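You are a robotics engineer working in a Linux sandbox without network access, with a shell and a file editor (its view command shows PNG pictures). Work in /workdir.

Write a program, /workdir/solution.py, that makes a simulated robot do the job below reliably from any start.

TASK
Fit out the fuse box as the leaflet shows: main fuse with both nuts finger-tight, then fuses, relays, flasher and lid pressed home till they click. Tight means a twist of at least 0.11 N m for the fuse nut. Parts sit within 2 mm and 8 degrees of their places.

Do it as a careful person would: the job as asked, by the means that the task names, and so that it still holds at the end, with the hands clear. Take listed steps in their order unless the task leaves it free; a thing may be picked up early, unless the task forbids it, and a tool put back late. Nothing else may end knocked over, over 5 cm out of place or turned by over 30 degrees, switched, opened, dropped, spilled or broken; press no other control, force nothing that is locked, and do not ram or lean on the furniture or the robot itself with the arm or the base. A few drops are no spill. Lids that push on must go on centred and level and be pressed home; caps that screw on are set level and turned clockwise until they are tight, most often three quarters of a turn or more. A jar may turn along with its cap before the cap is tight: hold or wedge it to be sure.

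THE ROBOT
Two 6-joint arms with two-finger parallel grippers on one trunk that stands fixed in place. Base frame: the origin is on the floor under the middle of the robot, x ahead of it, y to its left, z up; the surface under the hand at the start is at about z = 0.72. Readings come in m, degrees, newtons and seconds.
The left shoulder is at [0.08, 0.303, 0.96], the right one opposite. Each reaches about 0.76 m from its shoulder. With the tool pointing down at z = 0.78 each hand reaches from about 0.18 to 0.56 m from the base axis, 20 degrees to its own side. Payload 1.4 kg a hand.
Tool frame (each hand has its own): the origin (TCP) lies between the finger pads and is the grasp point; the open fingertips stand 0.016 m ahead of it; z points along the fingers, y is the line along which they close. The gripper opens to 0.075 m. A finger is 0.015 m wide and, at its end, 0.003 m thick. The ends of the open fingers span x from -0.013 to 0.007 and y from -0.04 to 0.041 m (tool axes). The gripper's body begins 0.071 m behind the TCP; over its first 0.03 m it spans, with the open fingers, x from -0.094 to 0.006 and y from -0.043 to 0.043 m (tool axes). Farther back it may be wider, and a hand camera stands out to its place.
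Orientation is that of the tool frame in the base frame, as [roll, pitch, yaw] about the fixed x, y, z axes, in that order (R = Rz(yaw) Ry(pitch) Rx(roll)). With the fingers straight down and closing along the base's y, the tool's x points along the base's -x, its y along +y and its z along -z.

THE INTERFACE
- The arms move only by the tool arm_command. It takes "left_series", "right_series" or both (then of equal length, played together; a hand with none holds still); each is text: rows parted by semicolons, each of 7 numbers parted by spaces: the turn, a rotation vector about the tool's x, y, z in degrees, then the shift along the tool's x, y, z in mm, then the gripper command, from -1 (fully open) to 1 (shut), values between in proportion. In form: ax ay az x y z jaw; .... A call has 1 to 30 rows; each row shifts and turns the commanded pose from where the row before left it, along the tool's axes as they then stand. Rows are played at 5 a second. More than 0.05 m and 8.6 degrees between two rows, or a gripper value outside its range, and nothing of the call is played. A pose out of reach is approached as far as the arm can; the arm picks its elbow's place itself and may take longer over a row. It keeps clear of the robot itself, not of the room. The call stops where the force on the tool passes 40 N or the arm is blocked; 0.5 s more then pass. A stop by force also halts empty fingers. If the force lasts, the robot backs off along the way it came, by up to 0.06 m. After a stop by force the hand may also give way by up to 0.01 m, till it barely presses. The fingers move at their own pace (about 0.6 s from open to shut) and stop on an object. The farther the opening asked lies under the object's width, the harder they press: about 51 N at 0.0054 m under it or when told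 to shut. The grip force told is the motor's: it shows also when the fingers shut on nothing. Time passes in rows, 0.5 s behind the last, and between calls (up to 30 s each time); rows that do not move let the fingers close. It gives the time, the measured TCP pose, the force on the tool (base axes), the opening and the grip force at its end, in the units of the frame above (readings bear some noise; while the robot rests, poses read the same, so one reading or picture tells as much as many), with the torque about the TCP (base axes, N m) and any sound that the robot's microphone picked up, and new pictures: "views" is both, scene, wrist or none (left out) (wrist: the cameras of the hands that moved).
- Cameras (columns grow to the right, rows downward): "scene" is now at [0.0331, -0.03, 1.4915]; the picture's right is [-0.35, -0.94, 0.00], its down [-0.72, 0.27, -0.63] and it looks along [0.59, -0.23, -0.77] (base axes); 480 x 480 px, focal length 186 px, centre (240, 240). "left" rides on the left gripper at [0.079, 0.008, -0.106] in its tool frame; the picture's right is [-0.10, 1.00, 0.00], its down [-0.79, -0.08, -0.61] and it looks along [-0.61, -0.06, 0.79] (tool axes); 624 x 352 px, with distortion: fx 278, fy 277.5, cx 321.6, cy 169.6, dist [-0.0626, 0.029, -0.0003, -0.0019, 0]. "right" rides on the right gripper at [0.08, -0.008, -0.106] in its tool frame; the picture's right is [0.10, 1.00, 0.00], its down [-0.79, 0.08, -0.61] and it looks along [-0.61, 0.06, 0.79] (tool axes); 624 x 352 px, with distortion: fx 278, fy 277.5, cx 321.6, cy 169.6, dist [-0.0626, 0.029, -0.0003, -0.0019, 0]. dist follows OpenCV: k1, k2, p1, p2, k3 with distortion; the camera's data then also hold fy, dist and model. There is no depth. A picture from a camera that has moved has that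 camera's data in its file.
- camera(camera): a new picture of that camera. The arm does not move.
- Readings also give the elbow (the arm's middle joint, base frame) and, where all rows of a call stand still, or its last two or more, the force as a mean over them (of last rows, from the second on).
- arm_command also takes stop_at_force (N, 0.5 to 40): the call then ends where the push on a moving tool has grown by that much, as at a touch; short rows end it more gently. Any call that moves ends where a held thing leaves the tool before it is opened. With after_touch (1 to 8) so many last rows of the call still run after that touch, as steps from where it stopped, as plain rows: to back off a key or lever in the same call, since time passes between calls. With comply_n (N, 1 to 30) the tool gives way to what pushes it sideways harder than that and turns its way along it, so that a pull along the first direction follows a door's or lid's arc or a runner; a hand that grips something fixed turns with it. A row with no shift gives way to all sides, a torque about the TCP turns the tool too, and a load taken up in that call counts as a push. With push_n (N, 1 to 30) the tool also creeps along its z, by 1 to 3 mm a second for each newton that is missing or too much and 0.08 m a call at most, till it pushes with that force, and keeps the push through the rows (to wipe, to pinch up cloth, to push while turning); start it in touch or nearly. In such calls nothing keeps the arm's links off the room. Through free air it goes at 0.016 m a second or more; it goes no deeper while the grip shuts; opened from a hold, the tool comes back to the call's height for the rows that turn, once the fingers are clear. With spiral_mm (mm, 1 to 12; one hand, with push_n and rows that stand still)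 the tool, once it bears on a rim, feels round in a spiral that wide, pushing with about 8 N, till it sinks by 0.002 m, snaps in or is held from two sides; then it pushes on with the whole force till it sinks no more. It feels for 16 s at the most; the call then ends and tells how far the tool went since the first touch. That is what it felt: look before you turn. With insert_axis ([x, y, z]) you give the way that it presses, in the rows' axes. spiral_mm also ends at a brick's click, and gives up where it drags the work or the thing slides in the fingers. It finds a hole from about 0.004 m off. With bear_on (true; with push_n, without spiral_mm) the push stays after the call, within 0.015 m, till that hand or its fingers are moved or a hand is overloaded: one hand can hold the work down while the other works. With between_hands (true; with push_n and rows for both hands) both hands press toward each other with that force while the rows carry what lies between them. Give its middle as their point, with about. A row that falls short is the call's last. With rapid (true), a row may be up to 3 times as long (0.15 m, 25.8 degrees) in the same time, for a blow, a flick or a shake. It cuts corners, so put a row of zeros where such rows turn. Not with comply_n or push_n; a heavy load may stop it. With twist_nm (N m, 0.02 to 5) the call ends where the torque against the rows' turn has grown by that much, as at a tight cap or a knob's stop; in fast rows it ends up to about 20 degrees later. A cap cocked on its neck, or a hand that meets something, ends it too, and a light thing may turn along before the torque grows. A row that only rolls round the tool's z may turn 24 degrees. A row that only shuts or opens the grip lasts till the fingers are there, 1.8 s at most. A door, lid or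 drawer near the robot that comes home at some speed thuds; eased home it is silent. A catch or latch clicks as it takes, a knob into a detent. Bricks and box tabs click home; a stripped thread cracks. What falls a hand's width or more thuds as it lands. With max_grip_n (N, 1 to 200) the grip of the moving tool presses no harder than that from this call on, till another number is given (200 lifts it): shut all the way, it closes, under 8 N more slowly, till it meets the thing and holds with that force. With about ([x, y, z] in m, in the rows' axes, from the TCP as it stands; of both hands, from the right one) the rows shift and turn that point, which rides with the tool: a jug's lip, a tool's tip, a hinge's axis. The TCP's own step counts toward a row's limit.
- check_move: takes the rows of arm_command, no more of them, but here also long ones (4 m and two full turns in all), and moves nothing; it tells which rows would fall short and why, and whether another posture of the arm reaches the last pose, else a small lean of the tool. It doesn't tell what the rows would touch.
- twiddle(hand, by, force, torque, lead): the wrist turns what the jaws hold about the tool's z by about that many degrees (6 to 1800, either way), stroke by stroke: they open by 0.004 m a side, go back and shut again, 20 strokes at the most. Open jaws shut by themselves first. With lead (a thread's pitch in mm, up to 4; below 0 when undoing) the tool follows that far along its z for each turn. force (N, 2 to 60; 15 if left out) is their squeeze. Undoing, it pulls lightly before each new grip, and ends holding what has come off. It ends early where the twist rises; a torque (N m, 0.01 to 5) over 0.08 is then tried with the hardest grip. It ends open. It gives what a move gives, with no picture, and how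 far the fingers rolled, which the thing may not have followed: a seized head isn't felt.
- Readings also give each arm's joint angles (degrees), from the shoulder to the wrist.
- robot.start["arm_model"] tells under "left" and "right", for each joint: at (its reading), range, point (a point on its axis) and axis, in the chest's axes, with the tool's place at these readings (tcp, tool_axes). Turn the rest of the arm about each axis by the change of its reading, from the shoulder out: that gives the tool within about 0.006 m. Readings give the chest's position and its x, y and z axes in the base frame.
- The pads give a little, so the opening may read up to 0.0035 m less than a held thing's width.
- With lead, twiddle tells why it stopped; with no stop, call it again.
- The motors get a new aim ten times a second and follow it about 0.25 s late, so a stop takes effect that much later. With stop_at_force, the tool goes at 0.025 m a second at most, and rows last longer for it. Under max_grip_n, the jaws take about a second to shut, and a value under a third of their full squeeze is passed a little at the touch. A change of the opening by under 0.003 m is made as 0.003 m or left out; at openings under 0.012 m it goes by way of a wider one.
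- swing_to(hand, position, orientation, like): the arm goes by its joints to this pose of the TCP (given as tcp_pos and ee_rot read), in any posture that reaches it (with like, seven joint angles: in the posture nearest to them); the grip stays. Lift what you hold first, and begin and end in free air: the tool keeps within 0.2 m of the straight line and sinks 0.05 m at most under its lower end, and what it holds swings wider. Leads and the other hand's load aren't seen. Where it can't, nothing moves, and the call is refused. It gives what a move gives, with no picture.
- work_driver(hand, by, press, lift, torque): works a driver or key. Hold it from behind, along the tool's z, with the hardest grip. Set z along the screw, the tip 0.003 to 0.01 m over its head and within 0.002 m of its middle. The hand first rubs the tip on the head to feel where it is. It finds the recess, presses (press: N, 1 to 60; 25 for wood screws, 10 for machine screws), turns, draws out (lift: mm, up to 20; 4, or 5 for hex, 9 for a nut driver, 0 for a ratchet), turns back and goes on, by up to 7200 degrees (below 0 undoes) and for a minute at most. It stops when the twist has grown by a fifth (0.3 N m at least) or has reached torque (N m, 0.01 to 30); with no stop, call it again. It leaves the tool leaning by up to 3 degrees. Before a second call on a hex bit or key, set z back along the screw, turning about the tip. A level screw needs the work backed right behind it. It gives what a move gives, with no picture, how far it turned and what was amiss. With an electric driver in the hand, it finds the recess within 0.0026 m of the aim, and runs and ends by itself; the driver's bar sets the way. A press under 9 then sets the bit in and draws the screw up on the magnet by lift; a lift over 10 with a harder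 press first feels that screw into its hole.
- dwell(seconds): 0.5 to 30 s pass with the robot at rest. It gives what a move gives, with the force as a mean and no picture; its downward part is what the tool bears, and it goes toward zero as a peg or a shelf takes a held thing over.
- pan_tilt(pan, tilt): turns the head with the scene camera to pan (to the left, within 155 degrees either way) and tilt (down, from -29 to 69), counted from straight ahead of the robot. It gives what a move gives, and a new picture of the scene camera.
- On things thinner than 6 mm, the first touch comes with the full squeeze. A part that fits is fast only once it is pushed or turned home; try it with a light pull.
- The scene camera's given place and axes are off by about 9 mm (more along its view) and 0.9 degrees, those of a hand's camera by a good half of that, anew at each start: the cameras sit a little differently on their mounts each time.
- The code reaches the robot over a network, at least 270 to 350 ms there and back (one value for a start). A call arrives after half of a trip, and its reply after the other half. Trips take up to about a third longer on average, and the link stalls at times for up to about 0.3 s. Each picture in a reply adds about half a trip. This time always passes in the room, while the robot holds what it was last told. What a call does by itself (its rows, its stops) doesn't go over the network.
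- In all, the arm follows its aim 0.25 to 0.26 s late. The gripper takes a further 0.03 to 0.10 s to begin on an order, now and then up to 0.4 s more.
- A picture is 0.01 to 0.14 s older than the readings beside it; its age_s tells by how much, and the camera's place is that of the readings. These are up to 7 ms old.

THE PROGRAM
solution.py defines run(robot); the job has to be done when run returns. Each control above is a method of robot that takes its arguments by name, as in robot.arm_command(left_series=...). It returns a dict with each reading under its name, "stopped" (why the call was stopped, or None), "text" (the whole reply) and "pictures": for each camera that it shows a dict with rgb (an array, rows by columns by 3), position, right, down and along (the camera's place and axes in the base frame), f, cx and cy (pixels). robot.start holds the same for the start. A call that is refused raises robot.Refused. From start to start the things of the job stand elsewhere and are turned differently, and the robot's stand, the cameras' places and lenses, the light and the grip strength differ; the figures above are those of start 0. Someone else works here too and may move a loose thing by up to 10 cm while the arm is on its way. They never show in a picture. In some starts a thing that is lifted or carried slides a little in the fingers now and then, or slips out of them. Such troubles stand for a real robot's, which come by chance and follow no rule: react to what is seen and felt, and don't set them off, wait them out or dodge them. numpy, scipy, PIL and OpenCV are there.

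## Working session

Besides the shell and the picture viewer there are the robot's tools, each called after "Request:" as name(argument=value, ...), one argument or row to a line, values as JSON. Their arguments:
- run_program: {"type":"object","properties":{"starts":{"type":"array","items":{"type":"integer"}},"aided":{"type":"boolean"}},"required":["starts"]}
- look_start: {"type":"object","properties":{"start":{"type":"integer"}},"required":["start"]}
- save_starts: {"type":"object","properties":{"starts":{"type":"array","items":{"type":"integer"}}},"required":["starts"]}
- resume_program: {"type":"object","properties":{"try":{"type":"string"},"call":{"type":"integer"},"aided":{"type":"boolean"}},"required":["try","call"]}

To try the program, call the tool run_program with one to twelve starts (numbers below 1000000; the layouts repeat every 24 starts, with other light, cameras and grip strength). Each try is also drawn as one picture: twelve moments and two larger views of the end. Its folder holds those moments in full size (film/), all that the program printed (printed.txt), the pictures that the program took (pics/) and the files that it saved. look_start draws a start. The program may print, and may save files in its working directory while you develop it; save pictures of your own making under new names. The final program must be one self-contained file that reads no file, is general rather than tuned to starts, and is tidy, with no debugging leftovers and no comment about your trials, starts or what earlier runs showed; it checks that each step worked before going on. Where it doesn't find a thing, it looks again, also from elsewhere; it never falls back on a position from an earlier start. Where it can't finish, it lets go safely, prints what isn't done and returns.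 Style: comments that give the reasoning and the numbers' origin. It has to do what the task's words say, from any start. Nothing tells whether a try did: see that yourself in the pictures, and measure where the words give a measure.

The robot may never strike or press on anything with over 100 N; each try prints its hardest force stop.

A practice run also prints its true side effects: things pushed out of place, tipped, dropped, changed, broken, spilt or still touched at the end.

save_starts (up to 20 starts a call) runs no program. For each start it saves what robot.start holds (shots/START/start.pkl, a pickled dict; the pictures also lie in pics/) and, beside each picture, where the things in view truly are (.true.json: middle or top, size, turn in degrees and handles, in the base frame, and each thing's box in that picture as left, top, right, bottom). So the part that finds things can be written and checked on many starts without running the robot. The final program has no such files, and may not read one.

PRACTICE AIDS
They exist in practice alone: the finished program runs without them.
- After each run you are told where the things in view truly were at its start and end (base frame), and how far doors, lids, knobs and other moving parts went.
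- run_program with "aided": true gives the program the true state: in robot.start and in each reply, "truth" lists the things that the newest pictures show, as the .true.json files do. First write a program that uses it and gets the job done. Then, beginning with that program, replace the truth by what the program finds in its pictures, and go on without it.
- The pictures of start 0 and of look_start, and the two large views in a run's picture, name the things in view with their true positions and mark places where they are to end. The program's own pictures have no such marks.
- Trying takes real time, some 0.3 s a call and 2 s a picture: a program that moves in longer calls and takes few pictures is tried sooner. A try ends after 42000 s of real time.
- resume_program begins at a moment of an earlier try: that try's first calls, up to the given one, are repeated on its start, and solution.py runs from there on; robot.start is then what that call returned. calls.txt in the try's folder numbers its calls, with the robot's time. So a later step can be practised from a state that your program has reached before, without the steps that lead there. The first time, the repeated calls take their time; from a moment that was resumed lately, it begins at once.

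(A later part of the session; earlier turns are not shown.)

```bash
cd /workdir; cat src/s8_work.py
```

```text
# ---------------------------------------------------------------- handling

DRAG_PUSH = 4.0         # N; well over what the joints' friction makes uncertain
AWKWARD = 5.0           # a grip that costs more than this is a last resort


class Handler(Planner):
    def shut(self, hand, width):
        """Closes the fingers; tells whether they hold something of this width.  The pads give by up to 3.5 mm."""
        hand.jaw = 1.0
        hand.play([hand.command] * 3)
        log('shut', hand.side, hand.opening, '%.4f' % width)  #DBG
        return width - 3.5 * MM < hand.opening < width + 2 * MM

    def lower(self, hand, T, within=0.5 * MM):
        """Brings the fingers down until they or their load touch, at about the pose T."""
        way = hand.lever((0, 0, TIP))[1]
        hand.dip(2 * MM + hand.settle(pose(way / way[2] * 2 * MM) @ T, within=within, weight=0.4), 1.2)

    def withdraw(self, hand, distance=0.04):
        """Straight up at first, to get clear of the neighbours; a stretched arm has to draw in as well."""
        start = hand.tool()
        for rise in (0.4 * distance, 0.15 * distance, 0.0):
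            corner, end = shift(z=rise) @ start, backed(shift(z=rise) @ start, distance - rise)
            if not np.isnan(hand.postures(np.array([corner, end]), STRETCHED - 3 * DEG, 1.5 * DEG)).any():
                return hand.follow(hand.line(corner) + hand.line(end, start=hand.solve(corner, STRETCHED - 4 * DEG, DEG)))
        hand.follow(hand.arc(hand.q + np.array([0, -6, 6, 0, 0, 0]) * DEG))        # the shoulder up, the elbow in

    def approach(self, hand, part, G):
        """Brings the hand to 35 mm from the pose G in the part's frame, and makes sure that the part is there."""
        self.travel(hand, hand.solve(backed(part.T @ G, 0.035)))
        if not self.locate(part, self.look(hand)) and not part.doubted:
            part.doubted = True        # if it is found here again, it was only glare
            raise Trouble("the %s is not where it was" % part.name)

    def close_in(self, hand, part, G):
        """A move ends some millimetres off, so the fingers are set right before they pass the part's top."""
        depth = apply(part.T, part.kind.body.corners)[:, 2].max() - apply(part.T @ G, PAD)[:, 2].min()
        above = backed(part.T @ G, np.clip(depth + 5 * MM, 8 * MM, 30 * MM))
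        hand.go(above)
        hand.settle(above, within=1.5 * MM)
        self.locate(part, self.look(hand), read=False)
        if depth > 8 * MM:
            hand.go(backed(part.T @ G, 4 * MM), 5 * MM)

    def drag(self, part, hand, G, move):
        log('DRAG', part.name, hand.side, move / MM, hand.solve(part.T @ G) / DEG, (part.T @ G)[2, :3])  #DBG
        hand.set_opening(0.0)
        start = part.T
        self.approach(hand, part, G)
        G = inv(part.T) @ pose((part.T - start)[:3, 3]) @ start @ G        # how it is turned does not matter
        self.close_in(hand, part, G)
        self.lower(hand, part.T @ G, 1 * MM)
        hand.follow(hand.line(pose(move) @ hand.tool(), 5 * MM), learn=False, push=DRAG_PUSH)
        log('dragged', hand.force); shot(hand.view(), [(part.kind.shape, pose(move) @ part.T)], 'dragged', size=150)  #DBG
        part.T = pose(move) @ part.T
        self.withdraw(hand)
        self.search_again(part)

    def pick(self, hand, part, grip, opening, twist=0.0):
        log('PICK', part.name, hand.side, grip.up, grip.G[:3, 1], '%.0f %.0f' % (grip.lean / DEG, twist / DEG), '%.4f %.4f' % (grip.depth, opening))  #DBG
        hand.set_opening(opening)
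        G = pose(R=rot(grip.up * twist)) @ grip.G
        planned = part.T @ G
        self.approach(hand, part, G)
        if part.kind.name == "flasher" and abs(grip.up[2]) < 0.5:        # it may have rolled, which does not matter to the grip
            roll = turn(z=heading(part.kind.up(part.T)) - heading(grip.up))
            G, grip = roll @ G, Grip(part.kind, roll[:3, :3] @ grip.up, roll[:3, :3] @ grip.G[:3, 1], grip.lean, grip.depth, grip.out)
        if (np.abs(between(planned, part.T @ G)) > np.array([15, 15, 15, 30, 30, 30]) * U6).any():
            raise Trouble("the %s lies otherwise than it seemed" % part.name)
        self.close_in(hand, part, G)
        if grip.touch:
            self.lower(hand, part.T @ G)
        else:
            hand.settle(part.T @ G, weight=0.7)
        if not self.shut(hand, grip.width):
            hand.set_opening(opening)
            raise Trouble("the fingers missed the " + part.name)
        grasp = inv(hand.tool()) @ part.T @ pose(R=rot(grip.up * twist))
        hand.load, hand.grip, part.doubted = part, inv(grip.G), False
        hand.grip[:3, :3] = rot(rotvec(grasp[:3, :3] @ hand.grip[:3, :3].T) * Y) @ hand.grip[:3, :3]        # the pads square the rest
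        hand.grip[0, 3] = grasp[0, 3]
        if not grip.touch:
            hand.grip[2, 3] = grasp[2, 3]
        self.withdraw(hand)
        hand.check_load()

    def lay(self, hand, P):
        part, T = hand.load, P @ inv(hand.grip)
        log('LAY', part.name, P[:3, 3], part.kind.up(P))  #DBG
        self.travel(hand, hand.solve(shift(z=0.03) @ T))
        hand.go(shift(z=4 * MM) @ T)
        hand.check_load()
        self.lower(hand, T, 1.2 * MM)
        part.T = pose((hand.tool() @ hand.grip - P)[:3, 3] * (1, 1, 0)) @ P
        hand.set_opening(hand.opening + 0.012)
        hand.load = None
        self.withdraw(hand)

    def hand_over(self, giver, fitting):
        taker, part = self.other(giver), giver.load
        P, grip = self.meeting(giver, taker, fitting)
        if P is None:
            raise Trouble("no handover was found for the " + part.name)
        log('MEET', P[:3, 3], (P @ inv(giver.grip))[:3, 2], (P @ grip.G)[:3, 2], grip.G[:3, 1], '%.0f' % (grip.lean / DEG))  #DBG
        self.in_hand(giver, P @ inv(giver.grip))
        taker.set_opening(grip.width + 0.01)
        P = giver.tool() @ giver.grip
        self.travel(taker, taker.solve(P @ grip.G @ shift(z=-0.05)), alone=False)
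        taker.go(P @ grip.G @ shift(z=-0.02))
        taker.settle(P @ grip.G @ shift(z=-0.02), within=1.5 * MM)
        view = self.look(taker)
        Q = read_print(part.kind, self.trace_held(part.kind, P, [view], 4, 1), [view])
        if np.linalg.norm(between(P, Q)[3:]) > 30 * DEG:
            giver.grip = inv(giver.tool()) @ Q
            raise Trouble("the %s is held the wrong way round" % part.name)
        taker.go(Q @ grip.G @ shift(z=-3 * MM))
        taker.settle(Q @ grip.G)
        if not self.shut(taker, grip.width):
            taker.set_opening(grip.width + 0.01)
            raise Trouble("the %s hand missed the %s" % (taker.side, part.name))
        giver.set_opening(giver.opening + 0.012)
        taker.play([taker.command])
        taker.load, taker.grip, giver.load = part, inv(grip.G), None
        taker.grip[[0, 2], 3] = (inv(taker.tool()) @ Q)[[0, 2], 3]
        giver.go(giver.tool() @ shift(z=-0.05))
        taker.check_load()

    def improve(self, part, fitting, limit):
        """Lifts a part to a better place; drags it if the best grip costs more than `limit`."""
        options, fetches = [], self.fetches(part)
        dragging = None if fetches and fetches[0][0] < limit else self.dragging(part)
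        if dragging is not None:
            return self.drag(part, *dragging)
        for hand in self.hands:
            for cost, _, grip, twist, opening in [option for option in fetches if option[1] is hand][:4]:
                options.append((cost + self.staging(part, hand, grip.G, fitting)[0], hand, grip, opening, twist))
        if not options:
            raise Trouble("no grip can lift the " + part.name)
        _, hand, grip, opening, twist = min(options, key=lambda option: option[0])
        self.pick(hand, part, grip, opening, twist)
        self.put_down(hand, fitting)

    def bring(self, part):
        """Gets the part into a hand that can fit it."""
        for slack, limit in [(0.7, AWKWARD)] * 3 + [(2.0, np.inf)] * 3:
            fitting = self.fitting_grips(part, slack)
            if not fitting:
                raise Trouble("no grip can fit the " + part.name)
            way = self.direct(part, fitting)
            if way is not None:
                hand, grip, opening = way
                self.pick(hand, part, grip, opening)
                if grip.up[2] > 0.5:
                    return hand
                self.hand_over(hand, self.fitting_grips(part, slack + 0.5))
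                return self.other(hand)
            self.improve(part, fitting, limit)
        raise Trouble("the %s could not be brought to its seat" % part.name)

    def put_down(self, hand, fitting):
        P = self.staging(hand.load, hand, inv(hand.grip), fitting)[1]
        if P is None:
            raise Trouble("there is no place for the " + hand.load.name)
        self.lay(hand, P)
```

```bash
cd /workdir; cat src/s7_plan.py
```

```text
# ---------------------------------------------------------------- planning
# Most parts lie on their side, and no one grip both lifts them and fits them.  So one hand picks the
# part with its head sticking out, and the other takes it by the head.  A part that lies badly for
# this is first moved to a better place.

RELEASE = 5 * MM        # the fingers open by this much to let go of a fitted part
THREAD = 7.5 * MM       # a nut that rests on its stud is this far above its seat: six turns of an M8 thread
PITCH = 1.25 * MM
NUT_OPENING = 19 * MM   # 2 mm a side beyond its corners
NUT_LIFT = 10 * MM      # the fingers turn back this much higher


def backed(T, distance):
    """Tool poses drawn back, half upward and half along the fingers."""
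    way = UP - T[..., :3, 2]
    return poses(T[..., :3, 3] + distance * way / np.linalg.norm(way, axis=-1, keepdims=True), T[..., :3, :3])


def strain(hand, q):
    """A cost for postures near the joints' limits or with a straight elbow; NaN when out of reach.
    The elbow's steps scatter by 0.25 degrees at a bend of 60, by 0.7 at 35 and by 1.5 at 25."""
    margin = np.minimum(q - hand.limits[:, 0], hand.limits[:, 1] - q).min(-1)
    return np.clip(1 - margin / (20 * DEG), 0, None) + np.clip((44 * DEG / q[..., 2]) ** 3 - 0.4, 0, None)


def gripper_gap(A, a, B, b):
    """The room between two grippers at the poses A and B with the openings a and b, fingertips aside."""
    (ours, our_radii), (theirs, their_radii) = gripper_points(round(a, 3)), gripper_points(round(b, 3))
    ours, our_radii = apply(inv(B) @ A, ours[our_radii > 0]), our_radii[our_radii > 0]
    return min((cKDTree(theirs[their_radii == r]).query(ours, distance_upper_bound=0.15)[0] - our_radii).min() - r
               for r in np.unique(their_radii)[1:])


@functools.lru_cache(maxsize=1)
def meeting_places():
    """Random poses low over the bench between the arms, among which a handover is sought."""
    places = np.random.default_rng(0).uniform([0.26, -0.12, 0.79], [0.40, 0.12, 0.89], (20000, 3))
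    return poses(places, Rotation.random(len(places), random_state=0).as_matrix())


class Planner(Finder):
    def seating(self, hand, part, G, width):
        """The best of the part's equal seats for a hand that holds it by G: cost, pose in the box frame."""
        seats = part.seat @ part.kind.turns
        lift = shift(z=THREAD * (part.kind.name == "nut"))      # a nut is gripped anew as it goes down
        T = self.box @ seats @ G
        cost = strain(hand, hand.postures(T, STRETCHED + 6 * DEG)) + strain(hand, hand.postures(shift(z=part.kind.hover) @ T, STRETCHED))
        cost += 0.3 * (1 + T[:, :3, 0] @ self.box[:3, 0])        # from the front the camera sees most marks
        for k in np.argsort(cost)[:(cost < 9).sum()]:
            if self.room(hand, lift @ T[k], width + RELEASE, [part])[0] > 0.5 * MM:
                return cost[k], seats[k]
        return np.inf, None

    def fitting_grips(self, part, slack=0.7):
        """The hands and grips that can fit the part, from the best to those that cost `slack` more."""
        options = [(self.seating(hand, part, grip.G, grip.width)[0] + abs(grip.lean) / (25 * DEG) + (grip.width > 20 * MM) * 0.5, hand, grip)
                   for hand in self.hands for grip in part.kind.top_grips]
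        options.sort(key=lambda option: option[0])
        return [option for option in options if option[0] < min(options[0][0] + slack, np.inf)]

    def ways(self, part, up, fitting):
        """The hands and grips that can start the part to its seat when it lies with `up` upward."""
        if up[2] > 0.5:
            return fitting
        ways = []
        for grip in part.kind.side_grips(up) if up[2] > -0.5 and not part.kind.flat else ():
            for hand in self.hands:
                costs = (cost for cost, taker, top in fitting
                         if taker is not hand and gripper_gap(grip.G, grip.width + 0.012, top.G, top.width + 0.01) > 8 * MM)
                ways += [(cost + abs(grip.lean) / (40 * DEG), hand, grip) for cost in itertools.islice(costs, 1)]
        return ways

    def grasp_cost(self, hand, part, T, grip, elbow=BENT):
        """Cost of closing the fingers at the pose T, and the opening to come with."""
        cost = strain(hand, hand.postures(T, elbow)) + 0 * strain(hand, hand.postures(backed(T, 0.035), STRETCHED))
        if cost < 9:
            way = np.array([backed(T, d) for d in (1.5 * MM, 8 * MM, 20 * MM, 35 * MM)])
            for k, spare in enumerate((16 * MM, 10 * MM, 6 * MM)):
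                opening = min(grip.width + spare, FULL_OPENING)
                room = self.room(hand, way, opening, [part] if part.kind.name != "lid" else [], floor=False).min()
                if room > 0.5 * MM and self.room(hand, way[0], opening, [part])[0] > 0:
                    return cost + 0.5 * k + np.clip(1.5 - room / (2 * MM), 0, None), opening
        return np.inf, None

    def direct(self, part, fitting):
        """A hand, grip and opening with which the part can go from where it lies to its seat."""
        options = [(cost + extra, hand, grip, opening) for cost, hand, grip in self.ways(part, part.kind.up(part.T), fitting)
                   for extra, opening in [self.grasp_cost(hand, part, part.T @ grip.G, grip)] if extra < 2.5]
        return min(options, key=lambda option: option[0])[1:] if options else None

    def fetches(self, part):
        """Hands, grips, twists and openings that can lift the part, best first.  Where no grip is in
        reach, the fingers come twisted against the part and turn it as they close."""
        up, options = part.kind.up(part.T), []
        for twists in ([0], [-12, 12], [-25, 25], [-38, 38]):
            for hand, grip, twist in itertools.product(self.hands, part.kind.any_grips(up), np.array(twists) * DEG):
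                T = part.T @ pose(R=rot(up * twist)) @ grip.G
                extra, opening = self.grasp_cost(hand, part, T, grip, STRETCHED)
                if extra < 9:
                    cost = extra + abs(grip.lean) / (30 * DEG) + 3 * (1 - grip.depth / part.kind.deepest(up)) + 0.7 * abs(grip.G[2, 1])
                    options.append((cost + abs(twist) / (15 * DEG), hand, grip, twist, opening))
            if options:
                return sorted(options, key=lambda option: option[0])
        return []

    def dragging(self, part):
        """How a fingertip on its top can drag a part away from walls, and toward the middle of an arm's
        reach: the hand, the tool's pose in the part's frame, and the shift.  None if it cannot."""
        skin, lengths, drags = part.kind.shape.edges[0, ::2].astype(np.float32), np.arange(0, 0.101, 0.005), []
        for way in [rot(UP * angle) @ X for angle in np.arange(0, 360, 15) * DEG]:
            T = poses(part.T[:3, 3] + np.outer(lengths, way), part.T[:3, :3])
            room = clearances(T, skin, 0 * skin[:, 0], self.solids([part]))
            reach = np.min([np.linalg.norm((T[:, :3, 3] - hand.shoulder)[:, :2], axis=1) for hand in self.hands], 0)
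            cost = np.clip([(reach - 0.62) / 0.015, (0.28 - T[:, 0, 3]) / 0.015, (0.02 - room) / 0.005], 0, None).sum(0) + lengths / 0.06
            cost[np.cumsum(room < min(room[0], 3 * MM) - 1 * MM) > 0] = np.inf
            k = 2 + cost[2:].argmin()
            if cost[k] < np.inf:
                drags.append((cost[k], lengths[k] * way))
        for _, move in sorted(drags, key=lambda drag: drag[0])[:6]:
            cost, hand, T = min([self.pressing(hand, part, move) for hand in self.hands], key=lambda option: option[0])
            if cost < np.inf:
                return hand, inv(part.T) @ T, move
        return None

    def pressing(self, hand, part, move):
        """Cost, hand and tool pose for dragging a part by `move` with the shut fingers."""
        body, up = part.kind.shape.solids[part.kind.name == "lid"].corners, part.kind.up(part.T)
        top = apply(part.T, body[body @ up > (body @ up).max() - 0.3 * MM])
        spots = top.mean(0) + np.vstack([share * (top - top.mean(0)) for share in (0.15, 0.6)][part.kind.name == "lid":])
        k, lean, roll, side = combinations(np.arange(len(spots)), np.arange(-40, 63, 4) * DEG, np.arange(-90, 91, 30) * DEG, np.array([-25, 0, 25]) * DEG)
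        R = attitudes(heading(part.T[:3, 3] - hand.shoulder), lean, roll, side)
        edge = np.c_[-np.tanh(8 * R[:, 2, :2]) * (6.5 * MM, 3 * MM), np.full(len(R), TIP)]        # where the fingertips bear
        T = poses(spots[k] - np.einsum("nij,nj->ni", R, edge), R)
        off = (spots - top.mean(0)) / np.linalg.norm(top - top.mean(0), axis=1).max()
        cost = (2 * np.linalg.norm(off, axis=1) + off @ unit(move))[k]        # pressed at its front, a tall part tips over
        cost += strain(hand, hand.postures(T, STRETCHED)) + 0 * strain(hand, hand.postures(backed(T, 0.035), STRETCHED)) + 4 * (1 + R[:, 2, 2])
        fine = np.argsort(cost)[:min(400, (cost < 99).sum())]
        for first in range(0, len(fine), 16):
            some = fine[first:first + 16]
            for i in some[self.room(hand, T[some], 0.0, [part]) > 0]:
                way = np.array([pose(share * move) @ T[i] for share in (0.25, 0.5, 0.75, 1.0)] + [backed(T[i], 0.035)])
                if not np.isnan(hand.postures(way, STRETCHED - 2 * DEG)).any() and self.room(hand, way, 0.0, [part]).min() > 0:
                    return cost[i], hand, T[i]
        return np.inf, hand, None

    def from_edge(self, points):
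        """How far the points are behind the bench's front edge."""
        return apply(inv(self.box), points)[..., 0] - BENCH.corners[:, 0].min()

    def free_places(self, part):
        """Places on the bench with room for the part and the fingers, and a cost for each."""
        places = grid(np.arange(0.26, 0.56, 0.02), np.arange(-0.34, 0.35, 0.02), self.bench).reshape(-1, 3)
        radius = np.linalg.norm(part.kind.shape.corners[:, :2], axis=1).max() if part.kind.flat else part.kind.shape.high[2] * 2
        solids = self.solids([part])
        room = np.min([np.linalg.norm(np.clip(np.abs(apply(inv(S), places + (0, 0, 0.004))) - half, 0, None), axis=1) for S, half in solids], 0) - radius
        cost = np.clip(1 - room / 0.04, 0, None) * 2 + np.linalg.norm(places[:, :2] - (0.32, 0), axis=1) * 3
        keep = np.flatnonzero((room > (-0.03 if part.kind.name == "lid" else 0.008)) & (self.from_edge(places) > 0.6 * radius + 0.03))
        keep = keep[np.argsort(cost[keep])[:70]]
        return places[keep], cost[keep]

    def staging(self, part, hand, G, fitting):
        """Where a hand that holds the part by G best lays it down: cost and pose.

        Best is a pose from which it can go to its seat.  A part that lies on a wrong face is laid
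        on a better one if the grip allows.
        """
        kind, (places, crowded) = part.kind, self.free_places(part)
        k, yaw = combinations(np.arange(len(places)), np.arange(0, 360, 15) * DEG)
        now, options = kind.up(part.T), []
        for up in np.unique([kind.up(turn(y=(180 + lean) * DEG) @ inv(G)) for lean in (-8, 8)], axis=0):
            P = kind.resting(up, places[k, 0], places[k, 1], yaw, self.bench)
            P[:, 2, 3] += max(0.0, self.bench - apply(P[0] @ G, PAD)[:, 2].min())        # the fingertips may touch first
            cost = crowded[k] + strain(hand, hand.postures(P @ G, STRETCHED + 8 * DEG)) + 2.0 * (up @ now < 0.9)
            P, cost = P[cost < 9], cost[cost < 9]
            stuck = 8.0 - 3 * (up[2] if kind.flat else -abs(up[2])) + 8 * np.linalg.norm(P[:, :2, 3] - (0.32, 0), axis=1)
            options += [(c, T, None) for c, T in zip(cost + stuck, P)]
            for way in self.ways(part, up, fitting)[:12]:
                total = cost + way[0] - fitting[0][0] + 2 * strain(way[1], way[1].postures(P @ way[2].G))
                options += [(total[i], P[i], way) for i in np.argsort(total)[:40] if total[i] < 20]
        options.sort(key=lambda option: option[0])
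        for cost, P, way in options[:150] + [option for option in options[150:] if option[2] is None][::5]:
            if self.can_lay(part, hand, P, G) and (way is None or self.grasp_cost(way[1], part, P @ way[2].G, way[2])[0] < 1.5):
                return cost, P
        return np.inf, None

    def can_lay(self, part, hand, P, G):
        skin = part.kind.shape.edges[0].astype(np.float32)
        opening = np.ptp(part.kind.body.corners @ G[:3, 1]) + 0.012
        return (clearances(P[None], skin, np.zeros(len(skin), np.float32), self.solids([part]))[0] > 8 * MM
                and self.room(hand, shift(z=1.5 * MM) @ P @ G, opening, [part])[0] > 0
                and self.room(hand, P @ G, opening, [part], floor=False)[0] > 5 * MM
                and not np.isnan(hand.postures(shift(z=0.03) @ P @ G, STRETCHED)[0]))

    def meeting(self, giver, taker, fitting):
        """A pose in the air for the part that `giver` holds, and the grip by which `taker` takes it."""
        A, best = inv(giver.grip), (np.inf, None, None)
        places = meeting_places()
        places = places[self.from_edge(places[:, :3, 3]) > 0.07]
        cost = strain(giver, giver.postures(places @ A)) + 3 * (places[:, 2, 3] - 0.79)
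        places, cost = places[cost < 9], cost[cost < 9]
        for extra, hand, grip in fitting:
            if hand is taker and extra < best[0] and gripper_gap(A, giver.opening + 0.012, grip.G, grip.width + 0.01) > 6 * MM:
                away = grip.G @ shift(z=-0.05)
                total = extra + cost + strain(taker, taker.postures(places @ grip.G)) + 0.5 * strain(taker, taker.postures(places @ away, STRETCHED))
                for k in np.argsort(total)[:30]:
                    if total[k] < best[0] and min(self.room(giver, places[k] @ np.array([A, A @ shift(z=-0.05)])).min(),
                                                  self.room(taker, places[k] @ np.array([grip.G, away]), 0.04).min()) > 0.02:
                        best = total[k], places[k], grip
        return best[1:]

    def stroke(self, hand, part, height):
        """The longest clockwise stroke of a nut at `height` above its seat: tool poses 5 degrees apart.

        The main fuse's body stands 12 mm from the stud, so that a finger can pass it only above its top.
        The open fingers need room only where they come down and where they let go.
        """
        turns = poses((0, 0, height), Rotation.from_rotvec(np.outer(np.arange(0, -540, -5) * DEG, Z)).as_matrix())
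        best = 0, None
        for lean, depth in itertools.product((0, 10, -10, 20, -20, 30, 40), (5.5 * MM, 4 * MM)):
            T = self.box @ part.seat @ turns @ Grip(part.kind, Z, Y, lean * DEG, depth).G
            fine = ~np.isnan(hand.postures(T, STRETCHED + 6 * DEG)[:, 0] + hand.postures(shift(z=NUT_LIFT) @ T, STRETCHED)[:, 0])
            ends = fine.copy()
            if fine.any():
                ends[fine], fine[fine] = [self.room(hand, T[fine], opening, [part]) > 0.3 * MM for opening in (NUT_OPENING, 13 * MM)]
            for a, b in np.flatnonzero(np.diff(np.r_[0, fine, 0])).reshape(-1, 2):
                free = a + np.flatnonzero(ends[a:b])
                if len(free):
                    span = min(free[-1] - free[0], 50)
                    value = ((span + 3) // 12 * 12 + 0.2 * span) * (1 - abs(lean) / 150) * (depth / (5.5 * MM)) ** 0.7
                    if value > best[0]:        # each grip turns the nut to the nearest flat: only whole sixths of a turn count
                        length = min(span, (span + 3) // 12 * 12) or span
                        first = free[np.abs(free - (free[0] + free[-1] - length) / 2).argmin()]
                        best = value, T[first:free[np.abs(free - first - length).argmin()] + 1]
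        return best[1]
```

```bash
cd /workdir; cat src/s2_arm.py
```

```text
# ---------------------------------------------------------------- the arms

JOINTS = [0, 1, 3, 4, 5, 6]        # the third of the seven readings is a dummy
FULL_OPENING = 0.075
TIP = 16 * MM                      # the fingertips, ahead of the TCP
# Joint stiffness (N m / rad), from force readings against the joints' lag when pressing on the bench.
STIFFNESS = np.array([80.0, 80.0, 80.0, 10.0, 10.0, 10.0])
# Lag at which a joint breaks loose from its friction: first guesses, refined as the arm moves.
FRICTION = np.array([0.6, 1.7, 1.1, 1.3, 1.1, 0.9]) * DEG
STRETCHED = 22 * DEG               # the controller straightens the elbow to about 18 degrees
BENT = 36 * DEG                    # a straighter elbow leaves little room for corrections


def finger_solids(opening):
    """The two fingers as four convex bodies in the tool frame.

    A finger, measured with the other hand's camera, is a wedge: 13 x 3 mm at the tip, its edge
    away from the camera sloping back at 47 degrees, 7 mm thick 30 mm up and 22 mm at its root.
    """
    tip = [(6, 0, 16), (-7, 0, 16), (6, 3, 16), (-7, 3, 16)]
    waist = [(4.5, 0, -14), (-40, 0, -14), (4.5, 7, -14), (-40, 7, -14)]
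    root = [(2, 0, -66), (-94, 0, -55), (2, 22, -66), (-94, 22, -55)]
    return [(np.array(a + b) * MM + [0, opening / 2, 0]) * [1, side, 1]
            for side in (1, -1) for a, b in ((tip, waist), (waist, root))]


GRIPPER_BODY = cuboid((-0.094, -0.05, -0.10), (0.006, 0.05, -0.062))


@functools.lru_cache(maxsize=64)
def gripper_points(opening):
    """Points of the gripper and the wrist, and the distance that each must keep from things."""
    fingers = finger_solids(opening)
    groups = [(fill(fingers[k], 3 * MM), 0.0) for k in (0, 2)] + [(fill(fingers[k], 10 * MM), 4.0) for k in (1, 3)]
    groups += [(fill(GRIPPER_BODY, 14 * MM), 6.0),
               (np.linspace((-0.01, 0, -0.115), (0.07, 0, -0.115), 7), 14.0),    # the camera's stalk
               ([(0.086, 0, -0.114)], 24.0),                                     # the camera
               ([(-0.044, 0, z) for z in (-0.125, -0.15, -0.17, -0.2, -0.24, -0.28)], 48.0)]
    return (np.vstack([points for points, _ in groups]).astype(np.float32),
            np.concatenate([np.full(len(points), radius * MM, np.float32) for points, radius in groups]))


class Hand:
    """One arm with its gripper and camera.

    Joint values `q` are always motor readings.  `tool(q)` is where the tool truly is: it adds the
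    joint errors found by `calibrate`.  The command is tracked as joint values too, since friction
    and stiffness belong to the joints.
    """

    def __init__(self, robot, side):
        self.robot, self.side = robot, side
        start, model = robot.start, robot.start["arm_model"][side]
        chest = np.array(start["chest position"], float)
        self.q_start = np.array(model["at"])[JOINTS] * DEG
        self.limits = np.array(model["range"])[JOINTS] * DEG
        self.points = np.array(model["point"])[JOINTS] + chest
        self.axes = np.array([unit(model["axis"][j]) for j in JOINTS])
        self.twists = np.zeros((6, 4, 4))
        self.twists[:, :3, :3], self.twists[:, :3, 3] = np.cross(np.eye(3), self.axes[:, None]), np.cross(self.points, self.axes)
        axes = Rotation.from_matrix(np.array(model["tool_axes"]).T).as_matrix()
        self.tool_start = pose(model["tcp"] + chest, axes)
        self.shoulder, hinge, elbow, pitch, yaw, _ = self.points
        wrist = yaw + self.axes[4] * ((pitch - yaw) @ self.axes[4])     # where the last two axes meet
        self.wrist = apply(inv(self.tool_start), wrist)
        self.hinge = np.linalg.norm((hinge - self.shoulder)[:2]) + 1j * (hinge - self.shoulder)[2]
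        self.links = np.linalg.norm([elbow - hinge, pitch - elbow, wrist - pitch], axis=1)
        self.signs = np.sign(self.angles(self.forward(self.q_start + 0.01)) - self.angles(self.tool_start))
        self.zeros = self.q_start - self.signs * self.angles(self.tool_start)
        self.edge = {1: FRICTION.copy(), -1: FRICTION.copy()}
        self.jaw = -1.0
        self.load, self.grip = None, None       # the part that is held, and its pose in the tool frame
        self.heard = ""
        self.box = None                         # the box as this hand's camera last had it
        self.adrift, self.stop = False, None    # after a stop the command is unknown
        self.read(start)
        self.command = self.q.copy()
        self.eye_drawn = inv(self.forward(self.q)) @ View(start["pictures"][side]).T
        self.set_errors(np.zeros(18))
        self.sightings = []

    # -- kinematics

    def chain(self, q):
        """Tool poses by the arm's model, and their Jacobians (joints by rows; shift, then turn)."""
        angles = (q - self.q_start)[..., None, None]
        M = np.eye(4) + np.sin(angles) * self.twists + (1 - np.cos(angles)) * (self.twists @ self.twists)
        for j in range(1, 6):
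            M[..., j, :, :] = M[..., j - 1, :, :] @ M[..., j, :, :]
        T = M[..., 5, :, :] @ self.tool_start
        axes, points = ((M[..., :3, :3] @ vectors[..., None])[..., 0] for vectors in (self.axes, self.points))
        return T, np.concatenate([np.cross(axes, T[..., None, :3, 3] - points - M[..., :3, 3]), axes], -1)

    def forward(self, q):
        return self.chain(q)[0]

    def droop(self, q):
        """How far the joints give under the arm's weight: 0.44 degrees at the shoulder and 0.68 at the
        wrist for a level link; the wrist's yaw has 0.17 of play to each side."""
        _, lift, bend, wrist, yaw, _ = np.moveaxis((q - self.zeros) * self.signs, -1, 0)
        level = np.cos(lift - bend + wrist)
        shoulder = np.cos(lift) + 0.6 * np.cos(lift - bend) + 0.25 * level
        none = np.zeros_like(level)
        return np.stack([none, -0.44 * shoulder, none, -0.68 * level * np.cos(yaw), -0.17 * np.tanh(10 * np.sin(yaw)), none], -1) * DEG * self.signs

    def slip(self, q):
        """True joint angles less the readings.  Besides a fixed offset and the droop there is a share
        that acts like a shift and a tilt of the arm's foot, up to 8.6 degrees in any joint.  Form and
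        figures were fitted to pictures of the box from some hundred postures."""
        T, J = self.chain(q)
        wanted = J[..., :3] @ (self.foot + np.cross(self.tilt, T[..., :3, 3] - self.shoulder))[..., None] + J[..., 3:] @ self.tilt[:, None]
        share = np.linalg.solve(J @ np.swapaxes(J, -1, -2) + 0.008 ** 2 * np.eye(6), wanted)[..., 0]
        return self.offsets + self.droop(q) + share / np.maximum(1, np.abs(share).max(-1, keepdims=True) / (8.6 * DEG))

    def tool(self, q=None):
        q = self.q if q is None else np.asarray(q)
        return self.forward(q + self.slip(q))

    def set_errors(self, errors):
        """Errors of the six joints, of the camera's place (6) and of the arm's foot (3 shifts, 3 turns).

        The same fit gives their means, and shows that the large errors of the wrist come with others
        that keep the tool near its place: 4.2 mm of the foot for a degree of pitch, and 0.3 degrees of
        the first joint for one of yaw.
        """
        self.errors = errors
        self.offsets = errors[:6] + [0.3 * errors[4] - errors[17], 0.09 * DEG, 0.2 * DEG, 0, 0, 0]
        self.eye = nudge(self.eye_drawn, errors[6:12])
        self.foot = errors[12:15] + (np.array([4.2, 0, -0.6]) * errors[3] / DEG + [1.3, 0, -1.4]) * MM
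        self.tilt = errors[15:] - (0, 0.89 * DEG, 0)

    def angles(self, T):
        """The arm's six angles for tool poses T, each up to a sign and a constant; NaN if too far.

        Shoulder, elbow and wrist pitch work in one upright plane, in which a point is written as a
        complex number: reach + i height.
        """
        wrist = T[..., :3, :3] @ self.wrist + T[..., :3, 3] - self.shoulder
        swing = np.arctan2(wrist[..., 1], wrist[..., 0])
        flat = (T[..., 0, :3] + 1j * T[..., 1, :3]) * np.exp(-1j * swing)[..., None]
        x, y, z = np.moveaxis(flat.real + 1j * T[..., 2, :3], -1, 0)
        z = z / np.abs(z)
        upper, fore, short = self.links
        span = np.hypot(wrist[..., 0], wrist[..., 1]) + 1j * wrist[..., 2] - short * z - self.hinge
        cosine = (np.abs(span) ** 2 - upper ** 2 - fore ** 2) / (2 * upper * fore)
        bend = np.arccos(np.where(np.abs(cosine) < 1, cosine, np.nan))
        lift = np.angle(span) + np.arctan2(fore * np.sin(bend), upper + fore * np.cos(bend))
        return np.stack([swing, lift, bend, wrap(np.angle(z) - lift + bend), np.arcsin(flat.imag[..., 2].clip(-1, 1)),
                         np.arctan2((y / z).imag, -(x / z).imag)], -1)

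    def postures(self, T, elbow=BENT, margin=4 * DEG):
        """Readings at which the tool is truly at the poses T; NaN where the arm cannot take them."""
        true = self.angles(T) * self.signs + self.zeros
        q = true - self.offsets
        near = ((q > self.limits[:, 0] - 5 * DEG) & (q < self.limits[:, 1] + 5 * DEG)).all(-1)
        for _ in range(5 * near.any()):
            q[near] = true[near] - self.slip(q[near])
        fine = near & ((q > self.limits[:, 0] + margin) & (q < self.limits[:, 1] - margin)).all(-1) & (q[..., 2] > elbow)
        return np.where(fine[..., None], q, np.nan)

    def solve(self, T, elbow=STRETCHED, margin=2 * DEG):
        q = self.postures(T, elbow, margin)
        if np.isnan(q[0]):
            raise Trouble("out of the %s arm's reach" % self.side)
        return q

    # -- readings

    def read(self, reply):
        """Takes the state from a reply.  The joints come in tenths of a degree, and the tool's
        position in tenths of a millimetre; together they give the joints more finely."""
        name = self.side + "_"
        q = np.array(reply[name + "joint angles"], float)[JOINTS] * DEG
        R = Rotation.from_euler("xyz", reply[name + "ee_rot"], degrees=True).as_matrix()
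        self.reading = pose(reply[name + "tcp_pos"], R)
        T, J = self.chain(q)
        weights = np.array([6e3] * 3 + [2e3] * 9)
        error = np.r_[self.reading[:3, 3] - T[:3, 3], rotvec(R @ T[:3, :3].T), np.zeros(6)]
        self.q = q + np.linalg.lstsq(np.vstack([J.T, np.eye(6)]) * weights[:, None], error * weights, rcond=None)[0]
        self.opening = reply[name + "opening"]
        self.grip_force = reply[name + "gripper_force"]
        self.force = np.array(reply.get(name + "mean force", reply[name + "contact_force"]), float)
        self.moment = np.array(reply[name + "moment"], float)
        self.reply = reply

    def holding(self):
        """Whether the part is still between the fingers.  The pads give by up to 3.5 mm."""
        return self.load is not None and self.opening > 2 * self.load.kind.half.min() - 3.5 * MM

    def clicked(self):
        return "snap" in self.heard or "click" in self.heard

    def check_load(self):
        if not self.holding():
            raise Trouble("the %s slipped from the fingers" % self.load.name)

    def view(self, picture=None):
        """A picture of this hand's camera (a new one if none is given) with its true pose."""
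        view = View(picture or self.robot.camera(camera=self.side)["pictures"][self.side])
        view.q, view.opening, view.tool, view.hand = self.q.copy(), self.opening, self.tool(), self
        view.T = view.tool @ self.eye
        margin = 2 if len(self.sightings) > 8 else 16        # pixels; the camera's mount is some 5 mm off at first
        view.free = view.outside([apply(view.tool, body) for body in finger_solids(self.opening) + [fill(GRIPPER_BODY, 0.02)]], margin)
        keep_view(view)  #DBG
        return view

    # -- moving

    def rows(self, commands):
        """Rows for arm_command that pass through the given joint commands."""
        rows, last = [], self.command
        for q in commands:
            step = between(self.forward(last), self.forward(q))
            parts = int(max(np.linalg.norm(step[:3]) / 0.045, np.linalg.norm(step[3:]) / (7.8 * DEG))) + 1
            for k in range(parts):
                d = between(*(self.forward(last + (q - last) * (k + i) / parts) for i in (0, 1)))
                rows.append(" ".join("%.4f" % v for v in (*d[3:] / DEG, *d[:3] / MM, self.jaw)))
            last = q
        return rows

    def send(self, rows, **options):
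        reply = self.robot.arm_command(**{self.side + "_series": ";".join(rows)}, **options)
        self.take(reply)
        return reply

    def take(self, reply):
        self.read(reply)
        self.heard += " ".join(line for line in reply["text"].splitlines() if line.startswith("heard"))
        trace(self, reply)  #DBG

    def play(self, commands, **options):
        """Commands the joints as given.  Returns whether all of it was played."""
        if self.adrift:
            self.rebase()
        rows = self.rows(commands)
        for first in range(0, len(rows), 30):
            reply = self.send(rows[first:first + 30], **options)
            if reply["stopped"] or "out of reach" in reply["text"]:
                self.command, self.adrift, self.stop = self.q.copy(), True, reply["stopped"] or "out of reach"
                self.rebase()
                return False
        self.command = np.array(commands[-1])
        return True

    def rebase(self):
        """Sets the command to where the arm is.  Rows are relative, so that their small errors add up."""
        q, angles = self.q.copy(), Rotation.from_matrix(self.reading[:3, :3]).as_euler("xyz", degrees=True)
        with contextlib.suppress(self.robot.Refused):        # too near the robot's body
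            self.take(self.robot.swing_to(hand=self.side, position=self.reading[:3, 3].tolist(),
                                          orientation=angles.tolist(), like=self.reply[self.side + "_joint angles"]))
            self.command, self.adrift = q, False

    def lead(self, direction):
        return np.where(direction > 0, self.edge[1], -self.edge[-1]) * np.abs(direction)

    def learn(self, missed, way, gain):
        """A joint that fell short has more friction than was thought, one that overshot has less.  The straighter the
        elbow, the more the controller's own aim for it scatters, and the less there is to learn."""
        gain = gain * min(1.0, self.q[2] / (60 * DEG)) ** np.array([0, 2, 3, 0, 0, 0])
        for j in np.flatnonzero(way):
            edge = self.edge[int(way[j])]
            edge[j] = np.clip(edge[j] + gain[j] * np.clip(missed[j] * way[j], -0.6 * DEG, 0.6 * DEG), 0.1 * DEG, FRICTION[j] + 1.5 * DEG)

    def must_play(self, commands, **options):
        if not self.play(commands, **options):
            raise Trouble("the %s arm was stopped: %s" % (self.side, self.stop))

    def follow(self, path, learn=True, push=0.0, **options):
        """Moves the joints along `path`.  A joint only turns while its command leads it by its
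        friction lag, so that lead is added on the way and taken off at the end."""
        at, way, commands = self.q.copy(), np.zeros(6), []
        for q in path:
            moving = np.abs(q - at) > 0.04 * DEG
            way = np.where(moving, np.sign(q - at), way)
            if not commands:
                commands.append(at + 0.8 * self.lead(way))
            at = np.where(moving, q, at)
            commands.append(at + self.lead(way) - push * self.lever((0, 0, TIP))[:, 2] / STIFFNESS)
        self.must_play(commands + commands[-1:] * 2 + [at], **options)
        if learn:
            self.learn(at - self.q, way, np.full(6, 0.6))

    def kick(self, step, **options):
        """A small step of the joints.  A lead that lasts for only one row moves a joint by 0.3 of what
        it has beyond the friction, which gives finer steps than stick and slip otherwise allow."""
        start, way = self.q.copy(), np.sign(step)
        short = np.abs(step) < 0.35 * DEG
        held = start + np.where(short, 0, step + self.lead(way))
        peak = held + np.where(short, step / 0.3 + self.lead(way) + 0.2 * DEG * way, 0)
        self.must_play([held] * (0 if short.all() else 2) + [peak, start + step], **options)
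        self.learn(start + step - self.q, way, np.where(short, 1.0, 0.5))

    def line(self, T, step=15 * MM, start=None):
        """Joint path that takes the tool straight to T."""
        A = self.tool(start)
        d = between(A, T)
        count = int(max(np.linalg.norm(d[:3]) / step, np.linalg.norm(d[3:]) / (5 * DEG))) + 1
        return [self.solve(nudge(A, d * k / count), STRETCHED - 4 * DEG, DEG) for k in range(1, count + 1)]

    def arc(self, goal, start=None):
        """Joint path that turns all joints evenly, in steps of about a row."""
        q = self.q if start is None else start
        count = int(np.abs((goal - q) / [4, 4, 4, 5, 6, 7]).max() / DEG) + 1
        return [q + (goal - q) * k / count for k in range(1, count + 1)]

    def go(self, T, step=15 * MM, **options):
        self.follow(self.line(T, step), **options)

    def lever(self, point):
        """How `point` of the tool moves with each joint (by rows)."""
        T, J = self.chain(self.q + self.slip(self.q))
        return J[:, :3] + np.cross(J[:, 3:], T[:3, :3] @ point)

    def settle(self, T, point=(0, 0, TIP), within=0.5 * MM, angle=0.7 * DEG, weight=1.0, tries=30):
        """Brings `point` of the tool onto its place in the pose T; returns by how much it is still too high.

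        T may be a function that tells the pose from a new picture.  Each step of a joint lands a little
        off, so as few joints move as will do: the wrist is left alone once it is within `angle`, and the
        large joints make up for it.  Where a `dip` follows, the error along its way has less `weight`.
        """
        options = {"views": "wrist"} if callable(T) else {}
        if callable(T):
            self.play([self.command], **options)
        for attempt in range(tries + 1):
            goal = T(self.view(self.reply["pictures"][self.side])) if callable(T) else T
            J, miss = self.lever(point), apply(goal, point) - apply(self.tool(), point)
            scale = np.eye(3) - (1 - weight) * np.outer(unit(J[1]), unit(J[1]))
            error, step = miss @ scale, self.solve(goal) - self.q
            step *= np.abs(step) > angle * np.array([np.inf, np.inf, np.inf, 1, 0.7, 0.7]) * (1 + 0.15 * attempt)
            if (np.linalg.norm(error) < within and not step.any()) or attempt == tries:
                log('settled', attempt, error / MM, 'elbow %.0f' % (self.q[2] / DEG))  #DBG
                return -miss[2]
            J, within = J @ scale, within * 1.08
            error -= step @ J
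            for joints in [], [0], [1], [0, 1], [0, 2], [1, 2], [0, 1, 2]:
                turns = np.linalg.solve(J[joints] @ J[joints].T + 1e-4 * np.eye(len(joints)), J[joints] @ error)
                if np.linalg.norm(error - turns @ J[joints]) < 0.7 * within:
                    break
            step[joints] = turns
            self.kick(step, **options)

    def dip(self, distance, force):
        """Lowers the tool by `distance` and on until it bears with about `force`.  The shoulder alone does
        it: a way that is known exactly, since the other joints stay stuck."""
        down = -self.lever((0, 0, TIP))[1, 2] * np.eye(6)[1]
        start = self.q + 0.9 * self.lead(np.sign(down))
        extra = distance * down / (down @ down) + force * down / STIFFNESS + 0.1 * self.lead(np.sign(down))
        self.play([start + extra * k / 4 for k in range(5)] + [start + extra] * 2 + [self.q.copy()])

    def press(self, T, point, force, onward=False):
        """Moves `point` of the tool straight to its place in T and pushes on with `force`; `onward` from the last push.

        Each joint is commanded beyond its place by just the torque that this force asks of it.  A
        plain command beyond the contact would push askew and let the soft wrist fold.
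        """
        goal = self.solve(T, STRETCHED - 4 * DEG, DEG)
        torque = self.lever(point) @ force
        way = np.where(np.abs(goal - self.q) > 0.12 * DEG, np.sign(goal - self.q), 0)
        start = self.command if onward else self.q + 0.9 * self.lead(way)
        peak = goal + 0.9 * self.lead(way) + torque / STIFFNESS
        self.play([*np.linspace(start, peak, 6)] + [peak] * 3)
        return self.force

    def ease(self):
        self.play([(self.command + self.q) / 2, self.q.copy()])

    def set_opening(self, opening):
        """Opens or closes the fingers to a width, with the arm at rest."""
        self.jaw = float(np.clip(1 - 2 * opening / FULL_OPENING, -1, 1))
        self.play([self.command] * 3)
```

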